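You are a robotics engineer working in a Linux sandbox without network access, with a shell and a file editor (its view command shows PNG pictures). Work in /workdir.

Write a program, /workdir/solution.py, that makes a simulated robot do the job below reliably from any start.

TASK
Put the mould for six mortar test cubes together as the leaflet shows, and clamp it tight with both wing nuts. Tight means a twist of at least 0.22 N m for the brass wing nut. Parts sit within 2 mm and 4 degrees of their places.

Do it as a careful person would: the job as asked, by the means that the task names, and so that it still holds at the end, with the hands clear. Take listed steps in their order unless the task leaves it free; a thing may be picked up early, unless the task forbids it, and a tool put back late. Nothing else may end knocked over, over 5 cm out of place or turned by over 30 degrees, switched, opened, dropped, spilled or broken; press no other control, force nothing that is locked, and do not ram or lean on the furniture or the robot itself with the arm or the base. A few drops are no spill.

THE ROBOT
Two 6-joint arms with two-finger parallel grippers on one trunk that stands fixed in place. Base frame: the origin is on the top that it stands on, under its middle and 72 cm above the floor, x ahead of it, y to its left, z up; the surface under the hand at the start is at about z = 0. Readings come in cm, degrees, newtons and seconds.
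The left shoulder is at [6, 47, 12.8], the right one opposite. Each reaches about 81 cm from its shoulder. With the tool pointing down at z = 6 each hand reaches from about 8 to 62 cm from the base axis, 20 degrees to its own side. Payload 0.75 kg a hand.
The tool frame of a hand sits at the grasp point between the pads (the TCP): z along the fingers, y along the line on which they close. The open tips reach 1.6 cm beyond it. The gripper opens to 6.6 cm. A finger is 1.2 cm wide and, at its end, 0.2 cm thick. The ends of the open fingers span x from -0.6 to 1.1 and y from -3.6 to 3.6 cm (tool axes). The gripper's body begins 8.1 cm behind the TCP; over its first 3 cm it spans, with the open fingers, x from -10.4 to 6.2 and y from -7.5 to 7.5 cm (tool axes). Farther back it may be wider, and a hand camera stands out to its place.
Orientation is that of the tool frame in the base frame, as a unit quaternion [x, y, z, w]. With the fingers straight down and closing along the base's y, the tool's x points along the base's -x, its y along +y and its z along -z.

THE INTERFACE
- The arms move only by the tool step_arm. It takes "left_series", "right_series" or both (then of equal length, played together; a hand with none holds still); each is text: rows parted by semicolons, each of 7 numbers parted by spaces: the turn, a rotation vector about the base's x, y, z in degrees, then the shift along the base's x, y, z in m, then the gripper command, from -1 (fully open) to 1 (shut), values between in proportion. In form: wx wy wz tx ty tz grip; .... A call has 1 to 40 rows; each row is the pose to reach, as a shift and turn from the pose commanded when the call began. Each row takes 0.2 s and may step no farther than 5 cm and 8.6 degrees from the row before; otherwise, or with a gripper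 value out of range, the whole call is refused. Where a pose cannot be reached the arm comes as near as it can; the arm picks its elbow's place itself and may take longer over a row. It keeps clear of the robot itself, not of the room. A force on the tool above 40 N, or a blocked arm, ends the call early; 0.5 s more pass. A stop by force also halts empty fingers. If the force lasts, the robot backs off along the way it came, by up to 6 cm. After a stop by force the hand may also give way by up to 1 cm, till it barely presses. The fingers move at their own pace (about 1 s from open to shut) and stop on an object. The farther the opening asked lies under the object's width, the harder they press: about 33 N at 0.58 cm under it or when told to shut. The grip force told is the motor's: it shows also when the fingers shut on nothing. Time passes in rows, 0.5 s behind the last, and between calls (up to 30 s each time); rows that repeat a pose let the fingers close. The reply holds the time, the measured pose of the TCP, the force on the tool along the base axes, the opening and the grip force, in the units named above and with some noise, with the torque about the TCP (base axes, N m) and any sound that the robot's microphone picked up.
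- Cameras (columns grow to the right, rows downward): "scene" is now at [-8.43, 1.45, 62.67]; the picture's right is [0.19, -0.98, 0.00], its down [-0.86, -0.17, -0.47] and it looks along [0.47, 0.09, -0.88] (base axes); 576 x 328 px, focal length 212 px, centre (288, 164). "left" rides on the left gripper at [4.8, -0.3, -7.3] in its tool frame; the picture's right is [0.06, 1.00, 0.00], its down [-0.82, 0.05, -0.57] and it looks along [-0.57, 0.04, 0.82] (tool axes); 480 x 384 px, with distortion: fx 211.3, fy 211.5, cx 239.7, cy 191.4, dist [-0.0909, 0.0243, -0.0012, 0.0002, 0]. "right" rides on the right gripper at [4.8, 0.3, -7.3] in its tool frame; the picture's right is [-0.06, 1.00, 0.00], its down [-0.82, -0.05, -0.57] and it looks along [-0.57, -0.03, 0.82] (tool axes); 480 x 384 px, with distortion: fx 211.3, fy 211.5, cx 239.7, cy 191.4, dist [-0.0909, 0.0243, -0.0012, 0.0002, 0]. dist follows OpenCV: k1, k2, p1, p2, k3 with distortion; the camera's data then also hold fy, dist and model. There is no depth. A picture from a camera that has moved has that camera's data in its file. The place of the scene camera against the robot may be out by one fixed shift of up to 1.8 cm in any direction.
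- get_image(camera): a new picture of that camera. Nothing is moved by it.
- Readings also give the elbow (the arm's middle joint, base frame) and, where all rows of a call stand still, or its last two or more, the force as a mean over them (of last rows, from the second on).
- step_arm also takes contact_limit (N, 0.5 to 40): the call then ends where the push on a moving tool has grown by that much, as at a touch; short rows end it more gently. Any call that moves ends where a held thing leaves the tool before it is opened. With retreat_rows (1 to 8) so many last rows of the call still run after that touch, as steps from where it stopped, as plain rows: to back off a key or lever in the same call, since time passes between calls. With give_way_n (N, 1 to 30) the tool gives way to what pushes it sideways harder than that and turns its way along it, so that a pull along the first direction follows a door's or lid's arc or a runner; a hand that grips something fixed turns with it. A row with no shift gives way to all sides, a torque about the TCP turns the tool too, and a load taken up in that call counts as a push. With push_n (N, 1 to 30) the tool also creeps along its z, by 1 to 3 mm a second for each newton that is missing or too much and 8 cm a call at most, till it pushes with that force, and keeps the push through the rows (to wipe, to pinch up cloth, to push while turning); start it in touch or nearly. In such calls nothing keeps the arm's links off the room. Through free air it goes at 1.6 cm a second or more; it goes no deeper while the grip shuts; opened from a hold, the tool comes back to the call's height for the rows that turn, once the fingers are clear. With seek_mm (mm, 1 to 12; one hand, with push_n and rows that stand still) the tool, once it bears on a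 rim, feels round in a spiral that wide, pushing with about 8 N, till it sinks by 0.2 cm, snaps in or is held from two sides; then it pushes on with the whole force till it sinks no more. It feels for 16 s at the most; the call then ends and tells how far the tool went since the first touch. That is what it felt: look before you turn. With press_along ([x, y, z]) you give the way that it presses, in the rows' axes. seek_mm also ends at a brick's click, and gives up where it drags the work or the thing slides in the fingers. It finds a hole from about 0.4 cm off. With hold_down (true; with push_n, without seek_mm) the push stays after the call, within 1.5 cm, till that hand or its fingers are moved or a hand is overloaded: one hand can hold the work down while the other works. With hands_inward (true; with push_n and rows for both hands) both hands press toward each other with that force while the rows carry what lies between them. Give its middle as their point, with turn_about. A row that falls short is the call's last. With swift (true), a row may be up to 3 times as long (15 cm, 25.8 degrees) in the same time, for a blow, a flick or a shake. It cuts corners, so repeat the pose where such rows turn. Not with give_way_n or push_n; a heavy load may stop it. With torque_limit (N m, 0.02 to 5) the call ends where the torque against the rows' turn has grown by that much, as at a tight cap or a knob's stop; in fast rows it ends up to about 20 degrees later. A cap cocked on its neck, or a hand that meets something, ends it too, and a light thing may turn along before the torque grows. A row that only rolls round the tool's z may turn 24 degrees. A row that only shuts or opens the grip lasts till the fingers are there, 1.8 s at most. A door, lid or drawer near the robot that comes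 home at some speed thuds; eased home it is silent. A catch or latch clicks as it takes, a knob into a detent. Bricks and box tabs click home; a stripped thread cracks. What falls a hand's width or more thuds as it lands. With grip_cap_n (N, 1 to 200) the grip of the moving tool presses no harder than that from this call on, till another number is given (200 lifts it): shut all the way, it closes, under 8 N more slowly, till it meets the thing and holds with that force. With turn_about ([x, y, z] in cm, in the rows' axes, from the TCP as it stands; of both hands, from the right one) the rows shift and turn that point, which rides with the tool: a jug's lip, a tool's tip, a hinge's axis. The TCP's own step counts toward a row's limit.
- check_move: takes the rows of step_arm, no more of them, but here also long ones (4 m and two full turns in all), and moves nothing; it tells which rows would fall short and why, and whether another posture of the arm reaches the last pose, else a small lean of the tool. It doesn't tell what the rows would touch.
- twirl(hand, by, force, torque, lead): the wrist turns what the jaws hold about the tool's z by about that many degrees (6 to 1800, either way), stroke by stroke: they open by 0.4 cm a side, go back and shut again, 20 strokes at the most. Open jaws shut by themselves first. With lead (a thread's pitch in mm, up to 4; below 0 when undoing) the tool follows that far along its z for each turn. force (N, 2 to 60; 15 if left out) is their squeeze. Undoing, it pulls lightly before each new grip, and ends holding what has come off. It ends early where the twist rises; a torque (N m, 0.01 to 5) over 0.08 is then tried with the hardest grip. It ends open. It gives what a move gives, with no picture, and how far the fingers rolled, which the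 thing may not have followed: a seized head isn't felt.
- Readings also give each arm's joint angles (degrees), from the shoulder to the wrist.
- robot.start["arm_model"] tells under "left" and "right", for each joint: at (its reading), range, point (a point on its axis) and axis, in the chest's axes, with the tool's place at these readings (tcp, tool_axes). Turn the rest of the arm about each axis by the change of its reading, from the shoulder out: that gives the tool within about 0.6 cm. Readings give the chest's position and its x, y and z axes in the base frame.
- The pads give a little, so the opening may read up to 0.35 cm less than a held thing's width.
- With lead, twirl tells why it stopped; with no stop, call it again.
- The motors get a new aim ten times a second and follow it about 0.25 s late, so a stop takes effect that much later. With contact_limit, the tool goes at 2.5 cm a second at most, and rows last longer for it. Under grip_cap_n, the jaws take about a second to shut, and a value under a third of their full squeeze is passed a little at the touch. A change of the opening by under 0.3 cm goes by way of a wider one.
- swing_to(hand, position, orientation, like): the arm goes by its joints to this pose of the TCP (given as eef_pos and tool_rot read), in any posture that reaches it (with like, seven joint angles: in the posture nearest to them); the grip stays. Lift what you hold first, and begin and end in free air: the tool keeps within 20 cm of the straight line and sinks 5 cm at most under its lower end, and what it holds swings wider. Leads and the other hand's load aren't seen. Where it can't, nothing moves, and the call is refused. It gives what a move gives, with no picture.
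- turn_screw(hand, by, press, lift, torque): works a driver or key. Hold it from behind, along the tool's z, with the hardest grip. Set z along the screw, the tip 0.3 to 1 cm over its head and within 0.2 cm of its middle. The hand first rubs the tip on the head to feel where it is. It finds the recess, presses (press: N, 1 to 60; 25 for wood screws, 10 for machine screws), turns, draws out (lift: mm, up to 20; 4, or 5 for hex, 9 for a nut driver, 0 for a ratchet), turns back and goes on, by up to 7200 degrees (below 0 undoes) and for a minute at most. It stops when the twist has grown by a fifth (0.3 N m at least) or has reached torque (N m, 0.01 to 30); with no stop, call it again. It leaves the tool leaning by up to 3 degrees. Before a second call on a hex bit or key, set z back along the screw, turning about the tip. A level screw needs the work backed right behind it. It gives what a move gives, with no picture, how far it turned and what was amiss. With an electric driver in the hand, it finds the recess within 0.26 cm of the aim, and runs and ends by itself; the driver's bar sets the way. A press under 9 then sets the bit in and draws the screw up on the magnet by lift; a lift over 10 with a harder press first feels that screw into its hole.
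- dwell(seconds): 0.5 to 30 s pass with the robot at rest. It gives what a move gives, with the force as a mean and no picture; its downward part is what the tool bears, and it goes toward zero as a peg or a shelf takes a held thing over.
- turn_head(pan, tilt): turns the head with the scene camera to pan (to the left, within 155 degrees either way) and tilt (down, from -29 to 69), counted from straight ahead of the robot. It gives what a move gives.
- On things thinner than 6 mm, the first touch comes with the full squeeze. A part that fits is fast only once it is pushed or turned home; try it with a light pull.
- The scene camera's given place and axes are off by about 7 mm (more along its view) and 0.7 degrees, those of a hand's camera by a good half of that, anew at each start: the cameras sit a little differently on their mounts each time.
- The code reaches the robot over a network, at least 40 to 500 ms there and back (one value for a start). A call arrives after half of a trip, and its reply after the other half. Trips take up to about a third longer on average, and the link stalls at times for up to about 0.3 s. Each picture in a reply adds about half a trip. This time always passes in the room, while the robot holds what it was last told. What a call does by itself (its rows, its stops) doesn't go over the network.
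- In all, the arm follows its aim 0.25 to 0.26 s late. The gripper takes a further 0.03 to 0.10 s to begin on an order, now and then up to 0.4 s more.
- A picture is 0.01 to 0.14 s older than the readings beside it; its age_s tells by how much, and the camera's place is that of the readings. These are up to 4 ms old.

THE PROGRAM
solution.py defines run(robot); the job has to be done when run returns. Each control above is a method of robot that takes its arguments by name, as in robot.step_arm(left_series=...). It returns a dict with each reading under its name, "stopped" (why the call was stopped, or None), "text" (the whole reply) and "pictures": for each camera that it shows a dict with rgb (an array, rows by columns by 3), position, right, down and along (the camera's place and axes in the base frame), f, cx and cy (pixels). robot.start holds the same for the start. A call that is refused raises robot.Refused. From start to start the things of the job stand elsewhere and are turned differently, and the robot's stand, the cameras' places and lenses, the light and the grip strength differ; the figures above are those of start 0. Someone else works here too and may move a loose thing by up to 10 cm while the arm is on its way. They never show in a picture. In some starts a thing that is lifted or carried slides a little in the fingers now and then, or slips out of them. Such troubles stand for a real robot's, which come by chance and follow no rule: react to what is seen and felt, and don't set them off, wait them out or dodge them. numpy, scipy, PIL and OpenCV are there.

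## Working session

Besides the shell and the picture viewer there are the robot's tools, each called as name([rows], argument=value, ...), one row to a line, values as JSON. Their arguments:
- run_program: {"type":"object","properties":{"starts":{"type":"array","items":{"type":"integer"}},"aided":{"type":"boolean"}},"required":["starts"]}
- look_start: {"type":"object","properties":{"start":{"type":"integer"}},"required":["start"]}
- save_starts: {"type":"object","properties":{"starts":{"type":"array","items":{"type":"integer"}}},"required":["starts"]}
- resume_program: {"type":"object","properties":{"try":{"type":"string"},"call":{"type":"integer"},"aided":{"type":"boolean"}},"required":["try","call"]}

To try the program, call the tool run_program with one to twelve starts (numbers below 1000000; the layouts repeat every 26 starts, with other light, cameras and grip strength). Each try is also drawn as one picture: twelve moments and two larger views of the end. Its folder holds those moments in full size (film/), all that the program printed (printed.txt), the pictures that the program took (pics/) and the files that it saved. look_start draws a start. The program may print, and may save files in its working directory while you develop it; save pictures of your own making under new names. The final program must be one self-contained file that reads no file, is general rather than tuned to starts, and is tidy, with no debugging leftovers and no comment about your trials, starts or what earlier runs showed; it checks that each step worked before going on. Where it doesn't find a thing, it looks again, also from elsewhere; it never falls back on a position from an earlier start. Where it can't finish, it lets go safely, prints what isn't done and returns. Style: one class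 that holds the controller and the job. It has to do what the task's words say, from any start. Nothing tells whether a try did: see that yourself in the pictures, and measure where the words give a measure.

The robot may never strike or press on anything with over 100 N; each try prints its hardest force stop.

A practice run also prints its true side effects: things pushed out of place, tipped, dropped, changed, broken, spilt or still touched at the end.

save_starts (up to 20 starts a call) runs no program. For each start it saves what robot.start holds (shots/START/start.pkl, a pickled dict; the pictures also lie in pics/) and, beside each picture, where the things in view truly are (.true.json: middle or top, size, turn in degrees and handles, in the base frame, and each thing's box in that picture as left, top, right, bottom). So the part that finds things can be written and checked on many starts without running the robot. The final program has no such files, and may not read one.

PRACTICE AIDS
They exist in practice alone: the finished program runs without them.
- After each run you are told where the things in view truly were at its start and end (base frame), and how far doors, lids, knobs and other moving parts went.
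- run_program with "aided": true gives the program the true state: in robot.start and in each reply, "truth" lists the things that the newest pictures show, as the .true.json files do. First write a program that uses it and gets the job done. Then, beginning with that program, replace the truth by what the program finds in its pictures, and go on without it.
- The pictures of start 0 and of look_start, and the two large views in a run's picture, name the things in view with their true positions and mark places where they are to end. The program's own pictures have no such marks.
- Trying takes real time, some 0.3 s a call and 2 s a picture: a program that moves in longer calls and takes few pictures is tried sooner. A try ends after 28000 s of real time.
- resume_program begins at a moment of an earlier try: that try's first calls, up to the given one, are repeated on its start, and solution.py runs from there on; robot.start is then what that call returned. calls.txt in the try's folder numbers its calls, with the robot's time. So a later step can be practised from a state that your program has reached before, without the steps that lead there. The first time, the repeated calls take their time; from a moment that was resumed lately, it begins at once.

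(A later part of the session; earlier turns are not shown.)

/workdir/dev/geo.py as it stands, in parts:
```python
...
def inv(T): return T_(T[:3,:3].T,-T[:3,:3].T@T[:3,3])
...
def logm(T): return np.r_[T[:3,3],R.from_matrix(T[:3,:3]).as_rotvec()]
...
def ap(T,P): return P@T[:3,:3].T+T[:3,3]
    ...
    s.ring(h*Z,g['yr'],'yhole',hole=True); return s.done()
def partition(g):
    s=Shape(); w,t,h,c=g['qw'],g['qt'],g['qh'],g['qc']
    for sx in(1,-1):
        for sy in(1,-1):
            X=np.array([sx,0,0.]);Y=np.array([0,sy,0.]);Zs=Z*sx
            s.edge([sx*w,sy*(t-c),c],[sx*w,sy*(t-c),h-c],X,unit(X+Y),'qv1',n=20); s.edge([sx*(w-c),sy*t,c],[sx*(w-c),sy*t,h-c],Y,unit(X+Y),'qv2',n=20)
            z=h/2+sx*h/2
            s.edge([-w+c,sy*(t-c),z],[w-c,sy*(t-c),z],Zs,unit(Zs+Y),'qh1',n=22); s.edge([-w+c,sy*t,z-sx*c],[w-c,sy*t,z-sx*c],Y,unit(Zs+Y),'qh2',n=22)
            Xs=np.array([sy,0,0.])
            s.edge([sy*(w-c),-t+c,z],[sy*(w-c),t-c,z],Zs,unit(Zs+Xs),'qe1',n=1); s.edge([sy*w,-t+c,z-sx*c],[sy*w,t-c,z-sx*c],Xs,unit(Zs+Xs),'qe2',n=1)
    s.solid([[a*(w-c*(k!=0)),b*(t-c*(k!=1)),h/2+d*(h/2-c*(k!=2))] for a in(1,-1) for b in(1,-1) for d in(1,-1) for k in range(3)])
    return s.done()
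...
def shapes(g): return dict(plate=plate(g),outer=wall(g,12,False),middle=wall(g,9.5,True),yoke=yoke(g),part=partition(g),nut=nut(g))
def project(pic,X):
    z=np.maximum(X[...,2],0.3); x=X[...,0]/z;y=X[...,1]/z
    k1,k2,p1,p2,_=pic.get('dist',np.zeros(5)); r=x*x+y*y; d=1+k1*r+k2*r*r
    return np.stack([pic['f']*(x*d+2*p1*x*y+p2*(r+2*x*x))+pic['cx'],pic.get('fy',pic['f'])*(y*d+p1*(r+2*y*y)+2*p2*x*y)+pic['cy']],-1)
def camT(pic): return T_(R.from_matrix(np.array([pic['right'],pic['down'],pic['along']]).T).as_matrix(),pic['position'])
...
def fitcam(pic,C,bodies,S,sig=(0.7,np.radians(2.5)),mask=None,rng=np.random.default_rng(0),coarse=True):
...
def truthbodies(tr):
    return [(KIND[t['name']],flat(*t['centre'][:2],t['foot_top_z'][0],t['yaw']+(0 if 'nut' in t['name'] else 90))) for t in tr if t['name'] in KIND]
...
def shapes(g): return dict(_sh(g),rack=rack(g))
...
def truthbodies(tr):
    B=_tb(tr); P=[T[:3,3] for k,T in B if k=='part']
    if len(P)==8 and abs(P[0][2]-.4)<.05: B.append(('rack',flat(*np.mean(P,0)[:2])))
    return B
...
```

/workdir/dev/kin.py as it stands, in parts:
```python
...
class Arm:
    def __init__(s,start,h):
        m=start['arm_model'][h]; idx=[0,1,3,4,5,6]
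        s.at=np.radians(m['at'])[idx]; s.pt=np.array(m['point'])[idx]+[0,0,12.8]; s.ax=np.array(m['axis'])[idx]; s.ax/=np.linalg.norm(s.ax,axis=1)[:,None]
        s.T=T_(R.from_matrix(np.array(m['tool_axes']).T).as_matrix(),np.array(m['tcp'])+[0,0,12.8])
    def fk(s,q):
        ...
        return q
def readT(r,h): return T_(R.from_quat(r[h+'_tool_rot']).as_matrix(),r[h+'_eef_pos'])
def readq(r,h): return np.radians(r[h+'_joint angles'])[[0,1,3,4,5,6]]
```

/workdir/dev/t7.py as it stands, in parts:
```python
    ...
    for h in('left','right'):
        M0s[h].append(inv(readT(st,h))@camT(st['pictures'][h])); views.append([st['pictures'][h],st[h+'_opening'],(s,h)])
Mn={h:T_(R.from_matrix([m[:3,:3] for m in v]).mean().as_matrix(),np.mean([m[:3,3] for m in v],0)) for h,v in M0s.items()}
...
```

```bash
cd /workdir/dev; python3 t5.py | grep -v -E '^(step|arrive|wander)' | head -20; python3 - <<'E'
import sys; sys.path.insert(0,'/workdir/dev')
from geo import *
import pickle,json
np.set_printoptions(precision=2,suppress=True,linewidth=200,floatmode='fixed')
st=pickle.load(open('/workdir/shots/0/start.pkl','rb')); print({k:v for k,v in st['pictures']['left'].items() if k!='rgb'})
# colour statistics from the fitted hand pictures
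S=shapes(G); out={}
for s in(21,5,8):
    L=[l for l in pickle.load(open(f'/workdir/runs/006_start{s}/log.pkl','rb')) if l['cam']]
    print(len(L), len(pickle.load(open(f'cams{s}.pkl','rb'))), pickle.load(open(f'cams{s}.pkl','rb'))[0].keys())
for n in range(0,40,3):
    st=pickle.load(open(f'/workdir/shots/{n}/start.pkl','rb')); t=json.load(open(f'/workdir/shots/{n}/pics/000_scene.true.json'))['things']
    pic=st['pictures']['scene']; B=truthbodies(t); C=fitcam(pic,camT(pic),B,S,sig=(1,.015))[0]
    I=np.log(cv2.GaussianBlur(pic['rgb'].astype(np.float32),(0,0),.7)+12); uv=np.dstack([I[...,0]-I[...,1],I[...,2]-I[...,1],I[...,1]])
    def col(P): p=project(pic,ap(inv(C),P)).round().astype(int); p=np.clip(p,0,[575,327]); return uv[p[:,1],p[:,0]]
    g=np.random.default_rng(0); tb=np.median(col(np.c_[g.uniform(5,50,500),g.uniform(-40,40,500),np.zeros(500)]),0); line=f'{n} tb{tb}'
    for kind,P in(('plate',[[x,y,1] for x in(-5,0,5) for y in(-8,0,8)]),('outer',[[0,y,3] for y in(-6,0,6)]),('middle',[[0,y,3] for y in(-6,0,6)]),('yoke',[[x,0,1.5] for x in(-4,4)]),('nut',[[x,0,1.1] for x in(-.7,.7)]),('part',[[0,0,3]])):
        line+=f' {kind[:3]}{np.median(np.vstack([col(ap(T,np.array(P,float))) for k,T in B if k==kind]),0)-tb}'
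    print(line,(logm(inv(camT(pic))@C)*[1,1,1,57,57,57]).round(1))
E
```

```text
21 left 51 dq [-0.02 -0.56  0.51  0.66 -1.02  0.24] mount [-0.58 -0.07  1.00] [-0.31  0.22  0.16] sag [ 0.02  0.01 -0.37 -0.61] 
   rms [0.03 0.05 0.03 0.08 0.07 0.06] max [0.08 0.14 0.06 0.28 0.18 0.12] tau [ 0.00  9.11  4.58 -0.10  0.10  0.00]
21 right 25 dq [-0.12 -0.90  0.85  1.98 -1.31 -0.49] mount [ 0.07 -0.62 -0.14] [-0.13  0.14  0.06] sag [ 0.02 -0.01 -0.01 -0.65] 
   rms [0.03 0.09 0.03 0.09 0.08 0.07] max [0.09 0.22 0.08 0.24 0.16 0.14] tau [ 0.00  6.73  4.53  0.22  0.25 -0.00]
5 left 33 dq [ 2.10 -0.92 -0.22 -2.88 -2.69  0.05] mount [-0.25 -0.12  0.22] [0.19 0.24 0.18] sag [ 0.04  0.18  0.15 -0.30] 
   rms [0.03 0.07 0.02 0.06 0.09 0.04] max [0.08 0.20 0.05 0.24 0.25 0.08] tau [ 0.00  8.89  4.55 -0.11  0.10  0.00]
5 right 12 dq [-2.44 -1.63  0.26  6.26  1.03 -2.15] mount [-0.10 -0.36 -0.28] [0.01 1.01 0.21] sag [ 0.05  0.06  0.37 -0.04] 
   rms [0.06 0.08 0.05 0.14 0.15 0.07] max [0.11 0.27 0.11 0.42 0.45 0.14] tau [ 0.00  7.07  4.57  0.23  0.25 -0.00]
8 left 33 dq [ 1.02  0.12 -0.54 -1.44 -1.27 -1.42] mount [-0.30  0.18 -0.39] [0.22 0.13 0.21] sag [-0.02  0.13 -0.22 -0.37] 
   rms [0.04 0.04 0.02 0.05 0.09 0.04] max [0.09 0.09 0.04 0.14 0.26 0.12] tau [ 0.00  7.57  4.52 -0.10  0.14 -0.00]
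8 right 13 dq [-2.13  0.03  0.42  3.40  2.68 -0.56] mount [-0.51  0.16 -0.35] [0.01 0.98 0.34] sag [-0.02 -0.15 -0.01  0.41] 
   rms [0.05 0.06 0.05 0.13 0.09 0.10] max [0.10 0.15 0.11 0.26 0.23 0.19] tau [ 0.00  8.81  4.78  0.27  0.25 -0.00]
{'position': array([27.36, 14.72, 30.49]), 'right': array([-0.06,  1.00,  0.01]), 'down': array([0.82, 0.04, 0.57]), 'along': array([ 0.57,  0.04, -0.82]), 'f': 211.3, 'cx': 239.7, 'cy': 191.4, 'fy': 211.5, 'dist': array([-0.09,  0.02, -0.00,  0.00,  0.00]), 'model': 'radial', 'age_s': 0.045}
60 76 dict_keys(['cam', 'tag', 'read', 'C', 'C0', 'q', 'P'])
60 47 dict_keys(['cam', 'tag', 'read', 'C', 'C0', 'q', 'P'])
60 47 dict_keys(['cam', 'tag', 'read', 'C', 'C0', 'q', 'P'])
0 tb[ 0.11 -0.19  4.79] pla[-0.14  0.22 -0.25] out[-0.40  0.62 -0.46] mid[-0.60 -0.18 -0.22] yok[ 0.82  0.05 -0.50] nut[ 0.09 -0.38 -0.06] par[-0.07  0.12 -0.02] [-0.60  0.80 -0.30 -0.40  0.40  0.30]
3 tb[ 0.09 -0.18  4.79] pla[-0.13  0.22 -0.24] out[-0.40  0.56 -0.44] mid[-0.45 -0.17 -0.15] yok[ 0.80  0.06 -0.48] nut[ 0.09 -0.44  0.24] par[-0.06  0.11 -0.03] [ 1.50  0.30  1.20 -0.10  0.70 -0.20]
6 tb[ 0.13 -0.17  4.82] pla[-0.13  0.22 -0.30] out[-0.42  0.59 -0.42] mid[-0.58 -0.19 -0.22] yok[ 0.82  0.05 -0.57] nut[ 0.10 -0.41 -0.06] par[-0.07  0.13 -0.02] [-0.50  0.10  0.30 -0.50  0.10  0.30]
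9 tb[ 0.13 -0.19  4.83] pla[-0.13  0.23 -0.17] out[-0.38  0.57 -0.41] mid[-0.58 -0.13 -0.27] yok[ 0.81  0.05 -0.55] nut[ 0.13 -0.49 -0.11] par[-0.06  0.12 -0.04] [ 0.70  1.30  0.80 -0.50  0.30 -0.40]
12 tb[ 0.06 -0.15  4.84] pla[-0.14  0.23 -0.23] out[-0.36  0.56 -0.40] mid[-0.59 -0.18 -0.26] yok[ 0.81  0.05 -0.52] nut[ 0.10 -0.40 -0.01] par[-0.06  0.13 -0.08] [-0.40 -0.00  1.50  0.50 -0.00 -0.00]
15 tb[ 0.06 -0.14  4.96] pla[-0.13  0.23 -0.31] out[-0.40  0.57 -0.54] mid[-0.58 -0.16 -0.26] yok[ 0.80  0.06 -0.59] nut[ 0.08 -0.36 -0.00] par[-0.07  0.14  0.02] [-1.20 -0.10  1.20 -0.50  0.20  0.30]
18 tb[ 0.17 -0.23  4.76] pla[-0.13  0.23 -0.25] out[-0.43  0.62 -0.52] mid[-0.54 -0.20 -0.33] yok[ 0.82  0.05 -0.53] nut[ 0.11 -0.34 -0.08] par[-0.06  0.12 -0.07] [ 0.60  0.00  1.40 -0.10  0.10  0.20]
21 tb[ 0.07 -0.16  4.75] pla[-0.13  0.22 -0.32] out[-0.45  0.58 -0.46] mid[-0.61 -0.16 -0.25] yok[ 0.82  0.05 -0.53] nut[ 0.11 -0.45 -0.08] par[-0.06  0.12 -0.08] [-0.00 -0.10  1.40 -0.20 -0.40  0.10]
24 tb[ 0.06 -0.17  4.97] pla[-0.14  0.22 -0.25] out[-0.41  0.59 -0.50] mid[-0.53 -0.19 -0.26] yok[ 0.80  0.06 -0.56] nut[ 0.12 -0.47 -0.12] par[-0.07  0.14 -0.05] [-0.50  0.10  0.30  0.30  0.10  0.20]
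27 tb[ 0.13 -0.16  4.64] pla[-0.14  0.23 -0.20] out[-0.42  0.59 -0.44] mid[-0.58 -0.14 -0.35] yok[ 0.80  0.06 -0.51] nut[ 0.09 -0.38  0.13] par[-0.07  0.13 -0.06] [-1.00  0.60  0.40 -0.30 -0.30  0.40]
30 tb[ 0.07 -0.15  4.77] pla[-0.14  0.23 -0.25] out[-0.38  0.57 -0.43] mid[-0.63 -0.15 -0.35] yok[ 0.81  0.05 -0.53] nut[ 0.08 -0.36  0.01] par[-0.07  0.13  0.01] [-0.50  0.10  1.10 -1.10 -0.20 -0.20]
33 tb[ 0.06 -0.12  4.76] pla[-0.14  0.22 -0.37] out[-0.44  0.60 -0.50] mid[-0.60 -0.17 -0.25] yok[ 0.82  0.04 -0.54] nut[ 0.12 -0.50 -0.19] par[-0.07  0.11 -0.13] [ 1.40  0.70 -0.10 -0.20 -0.10 -0.30]
36 tb[ 0.13 -0.19  4.78] pla[-0.13  0.22 -0.37] out[-0.42  0.60 -0.50] mid[-0.58 -0.19 -0.19] yok[ 0.80  0.06 -0.51] nut[ 0.12 -0.48 -0.07] par[-0.06  0.13 -0.11] [ 1.00 -0.90  0.50 -0.40 -0.10 -0.10]
39 tb[ 0.10 -0.17  4.97] pla[-0.13  0.23 -0.20] out[-0.41  0.58 -0.40] mid[-0.46 -0.19 -0.22] yok[ 0.81  0.05 -0.53] nut[ 0.06 -0.41  0.10] par[-0.05  0.11 -0.07] [ 1.40 -0.30 -0.80 -0.10  0.10  0.20]
```

```bash
mkdir -p /workdir/src; cd /workdir/src; cat > p1_geometry.py <<'E'
"""Put the mould for six mortar cubes together and clamp it with both wing nuts.

Lengths are in cm and angles in radians unless a name says otherwise.  One Kalman filter holds the
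poses of the parts, the errors of the joints and the mounts of the cameras; it is fed by fitting the
edges of the parts' models to the pictures.  A part's frame has its origin in the middle of its foot,
x across the mould, y along it and z up.
"""
from itertools import product
from types import SimpleNamespace as Record

import cv2
import numpy as np
from scipy.spatial import ConvexHull, cKDTree
from scipy.spatial.transform import Rotation

DEG = np.pi / 180
X, Y, Z = np.eye(3)
SAME = np.eye(4)


# ---------------------------------------------------------------------------- poses

def unit(v):
    return v / np.maximum(np.linalg.norm(v, axis=-1, keepdims=True), 1e-9)


def frame(rotation, place=(0, 0, 0)):
    pose = np.eye(4)
    pose[:3, :3], pose[:3, 3] = rotation, place
    return pose


def turn(vector):
    return cv2.Rodrigues(np.asarray(vector, float))[0]


def turn_vector(rotation):
    return Rotation.from_matrix(rotation).as_rotvec()


def spin(vector):
    return frame(turn(vector))


def level(x=0.0, y=0.0, z=0.0, yaw=0.0):
    return frame(turn(yaw * Z), (x, y, z))


def nudge(step):
    return frame(turn(step[3:]), step[:3])


def inverse(pose):
    return frame(pose[:3, :3].T, -pose[:3, :3].T @ pose[:3, 3])


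def apply(pose, points):
    return points @ pose[:3, :3].T + pose[:3, 3]


def gap(goal, pose):
    """Shift and turn, along the base axes, that take pose to goal."""
    return np.r_[goal[:3, 3] - pose[:3, 3], turn_vector(goal[:3, :3] @ pose[:3, :3].T)]


def adjoint(pose):
    """Takes a small step in the pose's own axes to a twist about the base origin."""
    result = np.zeros((6, 6))
    result[:3, :3] = result[3:, 3:] = pose[:3, :3]
    result[:3, 3:] = np.cross(pose[:3, 3], pose[:3, :3].T).T
    return result


def heading(pose):
    return np.arctan2(pose[1, 0] - pose[0, 1], pose[0, 0] + pose[1, 1])


def wrap(angle):
    return (angle + np.pi) % (2 * np.pi) - np.pi


def ramp(value, low, high):
    return np.clip((value - low) / (high - low), 0, 1)


DOWN = spin(np.pi * Y)


def hand_at(place, yaw, lean=0.0):
    """A tool pose: its camera looks towards yaw, and its fingers lean that way from straight down."""
    return level(*place, yaw) @ spin(-lean * Y) @ DOWN


# ---------------------------------------------------------------------------- shapes

EDGE, HOLE, ROD = range(3)


def edge(a, b, face, other_face, kind=EDGE, radius=0.0):
    """Rows of point, direction, both faces' normals, radius, kind and spacing along one edge."""
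    a, b = np.asarray(a, float), np.asarray(b, float)
    length = np.linalg.norm(b - a)
    count = max(1, round(length / 0.2 - 0.8))
    return [np.r_[a + (b - a) * (k + 1) / (count + 1), unit(b - a), face, other_face, radius, kind, length / count]
            for k in range(count)]


def ring(centre, radius, kind=EDGE):
    rows = []
    for angle in np.arange(14) * np.pi / 7:
        out = turn(angle * Z) @ X
        rows.append(np.r_[centre + radius * out, np.cross(Z, out), Z, -out if kind == HOLE else out,
                          0, kind, radius * np.pi / 7])
    return [rows]


def rod(x, y, low, high, radius, kind=ROD):
    return [edge((x, y, low), (x, y, high), Z, Z, kind, side * radius) for side in (1, -1)]


def prism(outline, low, high, axes=np.eye(3), foot=True):
    """Edges of an anticlockwise outline drawn out from low to high along the third of the axes."""
    corners = np.c_[outline, np.zeros(len(outline))]
    along = unit(np.roll(corners, -1, 0) - corners)
    convex = np.cross(along, np.roll(along, -1, 0))[:, 2] > 0
    corners, normals, up = corners @ axes, np.cross(along, Z) @ axes, axes[2]
    edges = []
    for i in range(len(corners)):
        j = (i + 1) % len(corners)
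        edges.append(edge(corners[i] + high * up, corners[j] + high * up, up, normals[i]))
        if foot:
            edges.append(edge(corners[i] + low * up, corners[j] + low * up, -up, normals[i]))
            if convex[i]:
                edges.append(edge(corners[j] + low * up, corners[j] + high * up, normals[i], normals[j]))
    return edges


def rectangle(x, y):
    return [(-x, -y), (x, -y), (x, y), (-x, y)]


def box(low, high):
    return np.array(list(product(*zip(low, high))), float)


def block(x, y, high, low=0.0, at=(0, 0)):
    return box((-x, -y, low), (x, y, high)) + (*at, 0)


def shape(colour, edges, solids, blocks=()):
    """Edges to fit, convex solids that hide what lies behind them, and blocks to search for."""
    rows = np.array([np.r_[row, number] for number, rows in enumerate(edges) for row in rows]).reshape(-1, 16)
    planes = [np.unique(ConvexHull(corners).equations.round(5), axis=0) for corners in solids]
    most = max(len(p) for p in planes)
    corners = np.vstack(solids)
    return Record(colour=colour, point=rows[:, :3], along=rows[:, 3:6], face=rows[:, 6:9], other_face=rows[:, 9:12],
                  radius=rows[:, 12], kind=rows[:, 13], spacing=rows[:, 14], number=rows[:, 15],
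                  planes=np.array([np.resize(p, (most, 4)) for p in planes]), solids=solids,
                  low=corners.min(0), high=corners.max(0), blocks=blocks)


PLATE_TOP, WALL_HEIGHT, STUD_TOP, PIN_TOP = 1.0, 5.0, 8.1, 2.6
STUD_Y, WALL_X = 10.8, 6.2
GROOVES = (-8.4, -2.8, 2.8, 8.4)
RACK_PLACES = list(product((-4.3, 4.3), (-6.3, -2.1, 2.1, 6.3)))
RACK_FLOOR = 0.4
UPRIGHT = np.array([X, Z, -Y])


def plate_shape():
    edges = prism(rectangle(8.17, 13.47), 0, 0.96, foot=False)
    solids = [block(8.2, 13.5, 0.96)]
    for side in (1, -1):
        edges += rod(0, side * STUD_Y, 1.8, 7.8, 0.4)
        solids.append(block(0.3, 0.3, 8.0, at=(0, side * STUD_Y)))
        for x, y in ((0, 5.6), (WALL_X, STUD_Y), (-WALL_X, STUD_Y)):
            edges += rod(x, side * y, 1.2, 2.3, 0.245)
    return shape('grey', edges, solids, [block(8.2, 13.5, PLATE_TOP)])


def wall_shape(colour, half, hole, both_sides):
    """A wall whose grooves face +x, or both ways."""
    side = [(0.6, -half)]
    for y in GROOVES:
        side += [(0.6, y - 0.34), (0.3, y - 0.34), (0.3, y + 0.34), (0.6, y + 0.34)]
    side.append((0.6, half))
    outline = side + ([(-x, -y) for x, y in side] if both_sides else [(-0.6, half), (-0.6, -half)])
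    edges = prism(outline, 0, WALL_HEIGHT)
    for y in (hole, -hole):
        edges += ring(y * Y + WALL_HEIGHT * Z, 0.29, HOLE)
    solids = [box((-0.3 if both_sides else -0.6, -half, 0), (0.3, half, WALL_HEIGHT))]
    solids += [box((-0.6, side[i][1], 0), (0.6, side[i + 1][1], WALL_HEIGHT)) for i in range(0, 17, 4)]
    return shape(colour, edges, solids, [block(0.6, half, WALL_HEIGHT)])


def partition_shape():
    half, chamfer, middle = np.array([2.75, 0.3, 2.5]), 0.125, 2.5 * Z
    axes, edges = np.eye(3), []
    for i, j, k in ((0, 1, 2), (0, 2, 1), (1, 2, 0)):
        for a, b in product((1, -1), repeat=2):
            corner, reach = middle + a * half[i] * axes[i] + b * half[j] * axes[j], (half[k] - chamfer) * axes[k]
            for face, other in ((a * axes[i], b * axes[j]), (b * axes[j], a * axes[i])):
                centre = corner - chamfer * other
                edges.append(edge(centre - reach, centre + reach, face, unit(face + other)))
    solid = np.vstack([box(-half + chamfer * (1 - axis), half - chamfer * (1 - axis)) for axis in axes]) + middle
    return shape('grey', edges, [solid], [block(2.75, 0.3, 5.0)])


def rack_shape():
    return shape('grey', [], [block(8, 8, 1.6)], [block(2.75, 0.3, 5.4, 1.6, at) for at in RACK_PLACES])


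def yoke_shape():
    outline = [(-7.6, 0), (-6.9, 0), (-6.9, 0.8), (6.9, 0.8), (6.9, 0), (7.6, 0), (7.6, 1.8), (-7.6, 1.8)]
    solids = [block(7.6, 1.2, 1.8, 0.8)] + [block(0.35, 1.2, 1.8, at=(x, 0)) for x in (7.25, -7.25)]
    return shape('red', prism(outline, -1.2, 1.2, UPRIGHT) + ring(1.8 * Z, 0.47, HOLE), solids, solids[:1])


def nut_shape():
    wing = [(0.65, 0.4), (2.0, 1.25), (2.0, 2.03), (1.71, 2.28), (1.13, 2.28), (0.6, 1.13)]
    edges = ring(1.13 * Z, 0.8) + ring(1.13 * Z, 0.425, HOLE) + rod(0, 0, 0, 1.13, 0.8, EDGE)
    solids = [np.array([turn(k * np.pi / 5 * Z) @ (0.8, 0, z) for k in range(10) for z in (0, 1.13)])]
    for axes in (UPRIGHT, UPRIGHT * (-1, -1, 1)):
        edges += prism(wing, -0.2, 0.2, axes)
        solids.append(np.array([(*corner, side) for corner in wing for side in (0.2, -0.2)]) @ axes)
    blocks = [block(0.7, 0.7, 1.13)] + [block(0.55, 0.25, 2.2, 0.9, (x, 0)) for x in (1.45, -1.45)]
    return shape('brass', edges, solids, blocks)


def finger_shape(side):
    """One finger in the tool's axes, with its pad at y = 0."""
    mirror = np.array([1, side, 1])
    outlines = [((-0.195, 0.018, 1.35), (-2.139, 0.559, -4.0), (-1, -1, 0)),
                ((-0.15, -0.007, 1.518), (0.70, -0.008, 1.622), (0, 0, 1)),
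                ((0.94, 0.323, 1.3), (1.792, 2.207, -3.0), (0.5, 1, 0))]
    edges = [edge(a * mirror, b * mirror, unit(out * mirror), -unit(out * mirror)) for a, b, out in outlines]
    blade = [(-0.4, -0.12, 1.7), (1.1, -0.12, 1.8), (1.1, 0.4, 1.6), (-3.4, 0.7, -7), (-3.2, 2.4, -7),
             (1.9, 2.4, -2.9), (2.2, 0.2, -3.5), (2.0, 3.0, -7)]
    knuckle = [(1.8, 2.3, -2.8), (2.2, 0.2, -3.5), (3.2, 0.5, -4.9), (3.3, 2.0, -4.6), (2.0, 3.4, -4.6),
               (3.4, 3.2, -5.6), (3.3, 0.6, -6.6), (-2, 5, -7.5), (3.0, 4.0, -7), (-2, 0.8, -7.5)]
    return shape('black', edges, [np.array(blade) * mirror, np.array(knuckle) * mirror])


SHAPES = {'plate': plate_shape(), 'rack': rack_shape(), 'partition': partition_shape(), 'yoke': yoke_shape(),
          'nut': nut_shape(), 'middle wall': wall_shape('green', 9.5, 5.6, True),
          'outer wall': wall_shape('blue', 12.0, STUD_Y, False)}
FINGERS = {side: finger_shape(side) for side in (1, -1)}
GRIPPER = shape('black', [], [box((-3.5, -7, -22), (6.2, 7, -7)), box((-10.4, -2.5, -16), (0, 2.5, -9))])
CAMERA_PLACES = {'left': (4.78, -0.29, -7.29), 'right': (4.79, 0.29, -7.28)}


# ---------------------------------------------------------------------------- pictures

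def camera_frame(data):
    axes = np.array([data['right'], data['down'], data['along']]).T
    return frame(Rotation.from_matrix(axes).as_matrix(), data['position'])


def project(lens, points):
    """Pixels of points given in the camera's axes."""
    depth = np.maximum(points[..., 2], 0.3)
    x, y = points[..., 0] / depth, points[..., 1] / depth
    k1, k2, p1, p2 = lens.distortion[:4]
    r2 = np.minimum(x * x + y * y, 4)
    scale = 1 + k1 * r2 + k2 * r2 * r2
    return np.stack([lens.fx * (x * scale + 2 * p1 * x * y + p2 * (r2 + 2 * x * x)) + lens.cx,
                     lens.fy * (y * scale + 2 * p2 * x * y + p1 * (r2 + 2 * y * y)) + lens.cy], -1)


def ground(lens, camera, pixels, height):
    """Where the rays of pixels meet a level plane."""
    matrix = np.array([[lens.fx, 0, lens.cx], [0, lens.fy, lens.cy], [0, 0, 1]])
    flat = cv2.undistortPoints(np.asarray(pixels, float).reshape(-1, 1, 2), matrix, lens.distortion)[:, 0]
    rays = np.c_[flat, np.ones(len(flat))] @ camera[:3, :3].T
    return camera[:3, 3] + rays * ((height - camera[2, 3]) / np.minimum(rays[:, 2:], -1e-3))


def sample(image, pixels, method=cv2.INTER_LINEAR):
    pixels = pixels.astype(np.float32)
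    return cv2.remap(image, pixels[..., 0], pixels[..., 1], method, borderMode=cv2.BORDER_REPLICATE)


def hidden(body, eye, points):
    """Which points a shape hides from the eye, all in the shape's frame."""
    with np.errstate(all='ignore'):
        near, far = (body.low - eye) / (points - eye), (body.high - eye) / (points - eye)
        result = np.minimum(near, far).max(1).clip(0) < np.maximum(near, far).min(1).clip(None, 1)
        normals, offsets = body.planes[..., :3], body.planes[..., 3] + 0.015
        start, end = normals @ eye + offsets, np.tensordot(points[result], normals, (1, 2)) + offsets
        crossing = start / (start - end)
    enters = np.where(start > 0, np.where(end < 0, crossing, 2), 0).max(-1)
    leaves = np.where((start <= 0) & (end > 0), crossing, 1).min(-1)
    result[result] = (enters < leaves).any(-1)
    return result


def chroma(rgb):
    logs = np.log(np.maximum(rgb, 0) + 12.0)
    return logs[..., ::2] - logs[..., 1:2]


def likeness(colour, rgb, table):
    """From 0 to 1: how well pixels have a named colour, judged against the table's chroma."""
    if colour == 'black':
        return ramp(rgb.max(-1), 95, 65)
    red, blue = np.moveaxis(chroma(rgb) - table, -1, 0)
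    if colour == 'blue':
        return ramp(blue - red, 0.48, 0.7) * ramp(blue, 0.15, 0.3)
    if colour == 'green':
        return ramp(-red - blue, 0.12, 0.35) * ramp(-red, 0.12, 0.25)
    if colour == 'red':
        return ramp(red + 0.5 * blue, 0.22, 0.45) * ramp(red, 0.2, 0.35)
    if colour == 'brass':
        return ramp(-blue, 0.1, 0.28) * ramp(red, -0.2, -0.08) * ramp(red, 0.6, 0.45)
    return ramp(blue - red, 0.05, 0.17) * ramp(blue - red, 0.7, 0.5) * ramp(blue, -0.02, 0.05)


def contrast(lens, camera, mask, blocks, rest, places):
    """For each (x, y, yaw): by how much the mask is stronger inside the blocks' outline than outside."""
    points, inner, outer, faces = [], [], [], []
    for corners in blocks:
        middle, half = corners.mean(0), np.ptp(corners, axis=0) / 2
        for i, j, k in ((0, 1, 2), (0, 2, 1), (1, 2, 0)):
            count = int(np.ceil(half[k] / 1.3))
            for a, b, step in product((1, -1), (1, -1), (np.arange(count) + 0.5) * 2 / count - 1):
                pair = np.array([a * np.eye(3)[i], b * np.eye(3)[j]])
                points.append(middle + (pair.sum(0) + step * np.eye(3)[k]) * half)
                inner.append(points[-1] - pair.sum(0) * np.minimum(half * 0.9, 0.6))
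                outer.append(points[-1] + pair.sum(0) * min(0.8, 0.4 + half[:2].min() / 2))
                faces.append(pair * half[k] / count)
    rotations = Rotation.from_rotvec(places[:, 2:] * Z).as_matrix()
    origins = places * (1, 1, 0) + rotations @ rest[:3, 3]
    rotations = rotations @ rest[:3, :3]
    eyes = np.einsum('nji,nj->ni', rotations, camera[:3, 3] - origins)
    facing = np.einsum('mfi,nmi->nmf', faces, eyes[:, None] - points)
    weight = (facing[..., 0] * facing[..., 1] < 0) * np.abs(faces).sum((1, 2))
    view = np.swapaxes(camera[:3, :3].T @ rotations, 1, 2)
    offset = ((origins - camera[:3, 3]) @ camera[:3, :3])[:, None]
    inside, outside = (sample(mask, project(lens, np.array(p) @ view + offset)) for p in (inner, outer))
    return ((inside - 0.7 * outside) * weight).sum(1) / (weight.sum(1) + 1e-9)


def edge_peaks(picture, marks, reach):
    """Offsets in pixels along each mark's normal, and how much like the expected edge each one looks."""
    steps = np.arange(-reach - 2, reach + 2.1, 0.5)
    lines = marks.pixel[:, None] + steps[:, None] * marks.normal[:, None]
    sideways = marks.normal[:, None, ::-1] * (1, -1)
    colours = sum(sample(picture.image, lines + k * sideways, cv2.INTER_CUBIC) for k in (-1, 0, 1)) / 3
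    change = colours[:, 4:-2] - colours[:, 2:-4]
    light = change.mean(2)
    size = np.sqrt(light ** 2 + 6 * change.var(2))
    before, here, after = size[:, :-2], size[:, 1:-1], size[:, 2:]
    peak = (here > before) & (here >= after)
    offsets = steps[4:-4] + peak * 0.25 * (before - after) / np.minimum(before - 2 * here + after, -1e-6)
    strength = (here / (colours[:, 4:-4].mean(2) + 25)) ** 2
    scores = peak * strength / (strength + 0.07 ** 2)
    scores[(marks.kind[:, None] != EDGE) & (light[:, 1:-1] > 0)] *= 0.05
    for colour in set(marks.colour):
        rows = marks.colour == colour
        match = likeness(colour, colours[rows], picture.table)
        scores[rows] *= 0.05 + 0.95 * np.maximum(match[:, :-8], match[:, 2:-6])
    return offsets, scores


def best_guess(spread, scores, reach, random):
    """The standard normal vector z for which the pixel offsets spread @ z meet most edges."""
    values, vectors = np.linalg.eigh(spread.T @ spread / len(spread))
    values, vectors = values[-6:], vectors[:, -6:]
    spread = spread @ vectors
    mean, covariance = np.zeros(6), np.diag(1 / (1 / 1.7 + values / (0.6 * reach) ** 2))
    rows = np.arange(len(spread)) * (scores.shape[1] + 2)
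    for blur in np.geomspace(max(1.2, reach / 7), 1.0, 7):
        field = cv2.GaussianBlur(scores.astype(np.float32), (8 * int(2 * blur) + 1, 1), 2 * blur) * 5 * blur
        field = np.log(np.pad(field.clip(0, 1), ((0, 0), (1, 1)), constant_values=0.1) + 0.3).ravel()
        tries = random.multivariate_normal(mean, covariance, 1200)
        columns = np.clip((tries @ spread.T + reach) * 2 + 1.5, 0, scores.shape[1] + 1).astype(int)
        merit = field[rows + columns].sum(1) * min(0.5, 60 / len(rows)) - 0.5 * (tries ** 2).sum(1)
        best = tries[np.argsort(-merit)[:50]]
        mean, covariance = best[:12].mean(0), np.cov(best.T) * 1.4
    return vectors @ mean


def nearest_edges(offsets, scores, expected, width):
    """For each mark the offset of the edge near the expected one, and the trust in it from 0 to 1."""
    weights = scores * np.exp(-0.5 * ((offsets - expected[:, None]) / width) ** 2)
    total = weights.sum(1) + 1e-9
    return (weights * offsets).sum(1) / total, total / (total + 0.1)


def condition(mean, covariance, rows, values, weights):
    """A Gaussian's mean and covariance given rows @ state = values, each with the weight 1 / variance."""
    weighted = rows.T * weights
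    covariance = np.linalg.solve(np.eye(len(mean)) + covariance @ (weighted @ rows), covariance)
    covariance = (covariance + covariance.T) / 2
    return mean + covariance @ (weighted @ (values - rows @ mean)), covariance


# ---------------------------------------------------------------------------- arms

JOINTS = [0, 1, 3, 4, 5, 6]
DEAD_BAND = np.array([0.18, 1.15, 0.45, 0.18, 0.3, 0.26]) * DEG
WRIST_REACH = 57.0


def forward(arm, joints):
    """The tool's pose at these joint angles, and each joint's twist about the base origin."""
    pose, points, axes = SAME, [], []
    for point, axis, angle in zip(arm.points, arm.axes, joints - arm.home):
        points.append(apply(pose, point))
        axes.append(pose[:3, :3] @ axis)
        rotation = turn(axis * angle)
        pose = pose @ frame(rotation, point - rotation @ point)
    return pose @ arm.home_tool, np.c_[np.cross(points, axes), axes].T


def tool_jacobian(pose, twists):
    return np.vstack([twists[:3] + np.cross(twists[3:].T, pose[:3, 3]).T, twists[3:]])


def backward(arm, goal, joints):
    """Joint angles, found from the given ones, that bring the tool as near to goal as it can come."""
    scale = np.repeat([1.0, 20.0], 3)
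    for _ in range(25):
        pose, twists = forward(arm, joints)
        jacobian = tool_jacobian(pose, twists) * scale[:, None]
        step = np.linalg.solve(jacobian.T @ jacobian + 0.3 * np.eye(6), jacobian.T @ (gap(goal, pose) * scale))
        joints = joints + step / max(1.0, np.abs(step).max() / 0.4)
        if np.abs(step).max() < 2e-4:
            break
    return joints


def hand_angles(arm, pose):
    """The tool's yaw, counted within half a turn of the way the arm points, and its tilt vector."""
    upright = pose @ DOWN
    bearing = np.arctan2(*(pose[:2, 3] - arm.shoulder[:2])[::-1])
    yaw = bearing + wrap(heading(upright) - bearing)
    return yaw, turn_vector(turn(-yaw * Z) @ upright[:3, :3])


def line(arm, start, goal, pace):
    """Tool poses for the rows of a straight move that starts and ends gently."""
    (yaw, tilt), (last_yaw, last_tilt) = hand_angles(arm, start), hand_angles(arm, goal)
    shift = goal[:3, 3] - start[:3, 3]
    turning = np.hypot(last_yaw - yaw, np.linalg.norm(last_tilt - tilt))
    count = int(np.ceil(max(np.linalg.norm(shift) / pace, turning / (6.5 * DEG), 0.5)))
    speeds = np.r_[0.3, 0.7, np.ones(count - 1), 0.65, 0.35, 0.12] if count > 1 else np.array([0.7, 0.3])
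    return [level(*start[:3, 3] + part * shift, yaw + part * (last_yaw - yaw))
            @ spin(tilt + part * (last_tilt - tilt)) @ DOWN for part in np.cumsum(speeds) / speeds.sum()]

E
cat > p2_core.py <<'E'

# ---------------------------------------------------------------------------- the job

WOBBLE = np.repeat([0.08, 0.2 * DEG], 3)
ON_TABLE = np.array([1.2, 1.2, 0.01, 0.001, 0.001, 5 * DEG])
STOCK = {'plate': 1, 'rack': 1, 'middle wall': 1, 'outer wall': 2, 'yoke': 2, 'nut': 2}


class MouldJob:
    """The controller of both arms, what it believes about the room, and the steps of the job."""

    def __init__(self, robot):
        self.robot = robot
        self.random = np.random.default_rng(0)
        self.state, self.covariance = np.zeros(0), np.zeros((0, 0))
        self.scene_error = self.more_state(np.repeat([0.8, 0.6 * DEG], 3))
        self.arms = {name: self.new_arm(name, side) for name, side in (('left', 1), ('right', -1))}
        self.left, self.right = self.arms.values()
        self.things = []
        self.table_chroma = {}
        self.read(robot.start)

    # ------------------------------------------------------------------------ belief

    def more_state(self, spread):
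        span = slice(len(self.state), len(self.state) + len(spread))
        self.state, self.covariance = np.pad(self.state, (0, len(spread))), np.pad(self.covariance, (0, len(spread)))
        self.covariance[span, span] = np.diag(np.square(spread))
        return span

    def new_arm(self, name, side):
        start = self.robot.start
        model, chest = start['arm_model'][name], np.array(start['chest position']) * Z
        tool = frame(Rotation.from_quat(start[name + '_tool_rot']).as_matrix(), start[name + '_eef_pos'])
        return Record(name=name, side=side, home=np.radians(model['at'])[JOINTS],
                      limits=np.radians(model['range'])[JOINTS], points=np.array(model['point'])[JOINTS] + chest,
                      axes=unit(np.array(model['axis'])[JOINTS]), shoulder=model['point'][1] + chest,
                      home_tool=frame(Rotation.from_matrix(np.transpose(model['tool_axes'])).as_matrix(),
                                      model['tcp'] + chest),
                      mount=inverse(tool) @ camera_frame(start['pictures'][name]),
                      offsets=self.more_state(np.array([1.8, 1.2, 1.2, 3.5, 2.2, 1.8]) * DEG),
                      mount_error=self.more_state([0.3, 0.3, 0.5] + [0.4 * DEG] * 3), wobble=self.more_state(WOBBLE),
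                      band=DEAD_BAND.copy(), slack=np.zeros(6), grip=-1.0, seen_from=tool, load=None)

    def read(self, reply):
        """Take in a reply; the joint angles are sharpened with the tool's pose, which is read more finely."""
        self.reply = reply
        for name, arm in self.arms.items():
            joints = np.radians(reply[name + '_joint angles'])[JOINTS]
            told = frame(Rotation.from_quat(reply[name + '_tool_rot']).as_matrix(), reply[name + '_eef_pos'])
            pose, twists = forward(arm, joints)
            weights = np.repeat([0.012, 0.05 * DEG], 3) ** -2.0
            arm.joints = joints + condition(np.zeros(6), np.eye(6) * (0.035 * DEG) ** 2, tool_jacobian(pose, twists),
                                            gap(told, pose), weights)[0]
            arm.opening = reply[name + '_opening']

    def linked(self, pose, jacobian, span):
        """Follow a frame by the small step that a span of the state holds."""
        pose, jacobian = pose @ nudge(self.state[span]), jacobian.copy()
        jacobian[:, span] += adjoint(pose)
        return pose, jacobian

    def locate(self, item):
        """The true pose of a tool or a thing, and its twist for each entry of the state."""
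        jacobian = np.zeros((6, len(self.state)))
        if item is None:
            return SAME, jacobian
        if hasattr(item, 'joints'):
            pose, jacobian[:, item.offsets] = forward(item, item.joints + self.state[item.offsets])
            return self.linked(pose, jacobian, item.wobble)
        pose, jacobian = self.locate(item.parent)
        pose, jacobian = self.linked(pose @ item.pivot, jacobian, item.span)
        return pose @ item.rest, jacobian

    def pose(self, item):
        return self.locate(item)[0]

    def locate_camera(self, picture):
        if picture.arm is None:
            return self.linked(picture.told, np.zeros((6, len(self.state))), self.scene_error)
        pose, jacobian = self.locate(picture.arm)
        return self.linked(pose @ picture.arm.mount, jacobian, picture.arm.mount_error)

    def new_thing(self, kind, parent, pose, spread):
        thing = Record(kind=kind, shape=SHAPES[kind], span=self.more_state(np.zeros(6)), lost=False)
        self.things.append(thing)
        self.put(thing, parent, pose, spread)
        return thing

    def put(self, thing, parent, pose, spread, pivot=None):
        """Believe afresh that a thing has this pose on its parent, unsure by spread about the pivot."""
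        pivot = pose if pivot is None else pivot
        thing.parent, thing.pivot, thing.rest, thing.lost = parent, pivot, inverse(pivot) @ pose, False
        self.state[thing.span] = self.covariance[thing.span] = self.covariance[:, thing.span] = 0
        self.doubt(thing.span, spread)

    def doubt(self, span, spread):
        self.covariance[span, span] += np.diag(np.square(spread))

    def all_of(self, kind):
        return [thing for thing in self.things if thing.kind == kind]

    # ------------------------------------------------------------------------ seeing

    def snap(self, arm=None):
        """A new picture from an arm's camera, or from the scene camera."""
        name = arm.name if arm else 'scene'
        data = self.robot.get_image(camera=name)['pictures'][name]
        lens = Record(fx=data['f'], fy=data.get('fy', data['f']), cx=data['cx'], cy=data['cy'],
                      distortion=np.array(data.get('dist', np.zeros(5)), float))
        picture = Record(arm=arm, lens=lens, told=camera_frame(data),
                         image=cv2.GaussianBlur(data['rgb'].astype(np.float32), (0, 0), 0.6))
        if arm:
            arm.joints = backward(arm, picture.told @ inverse(arm.mount), arm.joints)
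        for each in self.arms.values():
            self.age_wobble(each)
        height, width = picture.image.shape[:2]
        pixels = np.mgrid[4:width:8, 4:height:8].reshape(2, -1).T
        colours = picture.image[pixels[:, 1], pixels[:, 0]]
        red, blue = chroma(colours).T
        wood = self.on_bench(ground(lens, picture.told, pixels, 0)) & (colours.max(1) > 70)
        wood &= (-0.5 < blue) & (blue < -0.06) & (-0.06 < red) & (red < 0.32)
        if wood.sum() > 40:
            self.table_chroma[name] = np.median(chroma(colours[wood]), 0)
        picture.table = self.table_chroma.get(name, np.array([0.1, -0.18]))
        return picture

    def age_wobble(self, arm):
        """The part of a hand's error that the joint offsets leave over fades as the hand moves on."""
        tool = forward(arm, arm.joints)[0]
        kept = np.exp(-np.linalg.norm(gap(tool, arm.seen_from) * np.repeat([1, 15], 3)) / 20 - 0.005)
        arm.seen_from = tool
        self.state[arm.wobble] *= kept
        self.covariance[arm.wobble] *= kept
        self.covariance[:, arm.wobble] *= kept
        self.doubt(arm.wobble, WOBBLE * np.sqrt(1 - kept ** 2))

    @staticmethod
    def on_bench(points):
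        return (points[..., 0] > -3) & (points[..., 0] < 60) & (np.abs(points[..., 1]) < 62)

    def fingers(self, arm):
        tool, jacobian = self.locate(arm)
        return [(FINGERS[side], tool @ level(y=side * arm.opening / 2), jacobian) for side in (1, -1)]

    def marks(self, picture, with_fingers=False):
        """Points on the edges that the picture should show, and how each moves with the state."""
        camera, camera_jacobian = self.locate_camera(picture)
        things = [thing for thing in self.things if not thing.lost]
        bodies = [(thing.shape, *self.locate(thing)) for thing in things]
        blockers = bodies + [finger for arm in self.arms.values() for finger in self.fingers(arm)]
        blockers += [(GRIPPER, *self.locate(arm)) for arm in self.arms.values() if arm is not picture.arm]
        owners = [self.things.index(thing) for thing in things]
        if with_fingers:
            bodies, owners = bodies + self.fingers(picture.arm), owners + [-1, -1]
        size, columns = np.array(picture.image.shape[1::-1]), []
        for owner, (body, pose, jacobian) in zip(owners, bodies):
            view = inverse(camera) @ pose
            eye = inverse(view)[:3, 3]
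            points = body.point + body.radius[:, None] * unit(np.cross(body.along, eye - body.point))
            rays, seen = unit(eye - points), apply(view, points)
            facing = np.c_[(body.face * rays).sum(1), (body.other_face * rays).sum(1)]
            pixels = project(picture.lens, seen)
            tangents = (project(picture.lens, apply(view, points + 0.01 * body.along)) - pixels) * 100
            wanted = np.arange(len(points)) * 0.618 % 1 < np.linalg.norm(tangents, axis=1) * body.spacing / 4
            wanted &= (body.radius != 0) | (facing.max(1, initial=0) > 0.05) | (owner < 0)
            i = np.flatnonzero(wanted & (seen[:, 2] > 2) & ((pixels > 4) & (pixels < size - 5)).all(1))
            outline = (body.radius[i] != 0) | (facing[i].min(1, initial=0) < 0)
            outward = np.where((outline & (body.kind[i] != HOLE))[:, None], body.face[i], 0) + body.other_face[i]
            outward = np.where(body.radius[i, None] != 0, points[i] - body.point[i], outward)
            outward = body.face[i] if owner < 0 else outward
            slopes = np.stack([project(picture.lens, apply(view, points[i] + 0.001 * axis)) - pixels[i]
                               for axis in np.eye(3)], -1) * 1000
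            normals = unit(tangents[i, ::-1] * (1, -1))
            gradients = np.einsum('np,npi->ni', normals, slopes)
            signs = np.sign((gradients * outward).sum(1, keepdims=True) + 1e-12)
            gradients, points = signs * gradients @ pose[:3, :3].T, apply(pose, points[i])
            columns.append((np.full(len(i), owner), body.number[i] + 1000 * len(columns), body.kind[i],
                            np.full(len(i), body.colour), outline, points, seen[i, 2], pixels[i], normals * signs,
                            np.c_[gradients, np.cross(points, gradients)] @ (jacobian - camera_jacobian)))
        names = 'owner', 'edge', 'kind', 'colour', 'outline', 'point', 'depth', 'pixel', 'normal', 'rows'
        marks = Record(**{name: np.concatenate(column) for name, column in zip(names, zip(*columns))})
        keep = np.ones(len(marks.owner), bool)
        for body, pose, _ in blockers:
            i, local = np.flatnonzero(keep & (marks.owner >= 0)), inverse(pose)
            keep[i] = ~hidden(body, apply(local, camera[:3, 3]), apply(local, marks.point[i]))
        i = np.flatnonzero(keep)
        a, b = i[cKDTree(marks.pixel[i]).query_pairs(5, output_type='ndarray')].T
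        apart = np.abs(((marks.pixel[a] - marks.pixel[b]) * marks.normal[a]).sum(1))
        clash = (marks.edge[a] != marks.edge[b]) & (np.abs((marks.normal[a] * marks.normal[b]).sum(1)) > 0.95)
        clash &= (apart > 0.25) & (apart < 2.8)
        crowded = np.isin(np.arange(len(keep)), np.r_[a[clash], b[clash]])
        keep &= ~crowded | marks.outline
        _, which, counts = np.unique(marks.edge * keep, return_inverse=True, return_counts=True)
        noise = np.where(crowded, 1.0, 0.25) + (0.015 * picture.lens.fx / marks.depth) ** 2
        marks.weight = 1 / noise / np.maximum(1, counts[which] / 4)
        return Record(**{name: column[keep] for name, column in vars(marks).items()})

    def family(self, owner):
        """The number of the thing that carries this one, or its own."""
        parent = self.things[owner].parent if owner >= 0 else None
        return self.things.index(parent) if hasattr(parent, 'kind') else owner

    def lock_on(self, picture, marks, prior, reach):
        """Move the state to where the marks meet edges, one rigid group after the other."""
        offsets, scores = edge_peaks(picture, marks, reach)
        offsets = offsets + (marks.rows @ self.state)[:, None]
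        families = np.array([self.family(owner) for owner in range(len(self.things))] + [-1])[marks.owner]
        groups = sorted((families == f for f in set(families)), key=lambda group: -group.sum())
        groups += [(marks.owner == owner) for owner in set(marks.owner) if self.family(owner) != owner]
        mean, covariance = prior
        for group in groups:
            i = np.flatnonzero(group)
            i = i[::1 + len(i) // 400]
            if len(i) < 8:
                continue
            rows, guess = marks.rows[i], mean
            root = np.linalg.cholesky(covariance + 1e-11 * np.eye(len(mean)))
            spread = rows @ root
            if (spread ** 2).sum(1).mean() > 0.8:
                columns = np.arange(scores.shape[1]) + np.rint(2 * rows @ (mean - self.state))[:, None].astype(int)
                shifted = np.take_along_axis(scores[i], columns.clip(0, scores.shape[1] - 1), 1)
                shifted[(columns < 0) | (columns >= scores.shape[1])] = 0
                guess = mean + root @ best_guess(spread, shifted, reach, self.random)
            for width in (2.0, 1.4, 1.0):
                values, trust = nearest_edges(offsets[i], scores[i], rows @ guess, width)
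                guess, narrower = condition(mean, covariance, rows, values, trust * marks.weight[i] / width ** 2 / 2)
            if trust.mean() > 0.42:
                mean, covariance = guess, narrower
        self.state = mean

    def fit(self, picture, with_fingers=False):
        """Update the belief from a picture; each thing is told how well its edges were met."""
        prior = self.state.copy(), self.covariance
        for thing in self.things:
            thing.support, thing.shown = 0.0, 0
        marks = self.marks(picture, with_fingers)
        if len(marks.owner) < 8:
            return
        spread = np.sqrt(((marks.rows @ self.covariance) * marks.rows).sum(1))
        if np.percentile(spread, 98) > 0.9:
            self.lock_on(picture, marks, prior, int(np.clip(3.5 * np.percentile(spread, 98) + 3, 6, 45)))
        for widths in ((2.0, 1.5, 1.2), (1.2, 1.0, 0.8), (0.8, 0.7)):
            marks = self.marks(picture, with_fingers)
            if len(marks.owner) < 8:
                self.state = prior[0]
                return
            offsets, scores = edge_peaks(picture, marks, 4)
            offsets = offsets + (marks.rows @ self.state)[:, None]
            for width in widths:
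                values, trust = nearest_edges(offsets, scores, marks.rows @ self.state, width)
                shown = np.bincount(marks.owner + 1, minlength=len(self.things) + 1)
                support = np.bincount(marks.owner + 1, trust, len(shown)) / np.maximum(shown, 1)
                accepted = ((support > 0.38) & (shown >= 8))[marks.owner + 1]
                self.state, covariance = condition(*prior, marks.rows, values, trust * marks.weight * accepted)
        self.covariance = covariance
        for thing, thing.support, thing.shown in zip(self.things, support[1:], shown[1:]):
            pass

    def search(self, picture, kind, rest=SAME, near=None):
        """Likely poses on the table of a kind of thing, best first, each with its score."""
        body, camera = SHAPES[kind], self.locate_camera(picture)[0]
        mask = likeness(body.colour, picture.image, picture.table).astype(np.float32)
        height = apply(rest, np.vstack(body.blocks))[:, 2].mean()
        pixels = np.argwhere(mask > 0.5)[:, ::-1]
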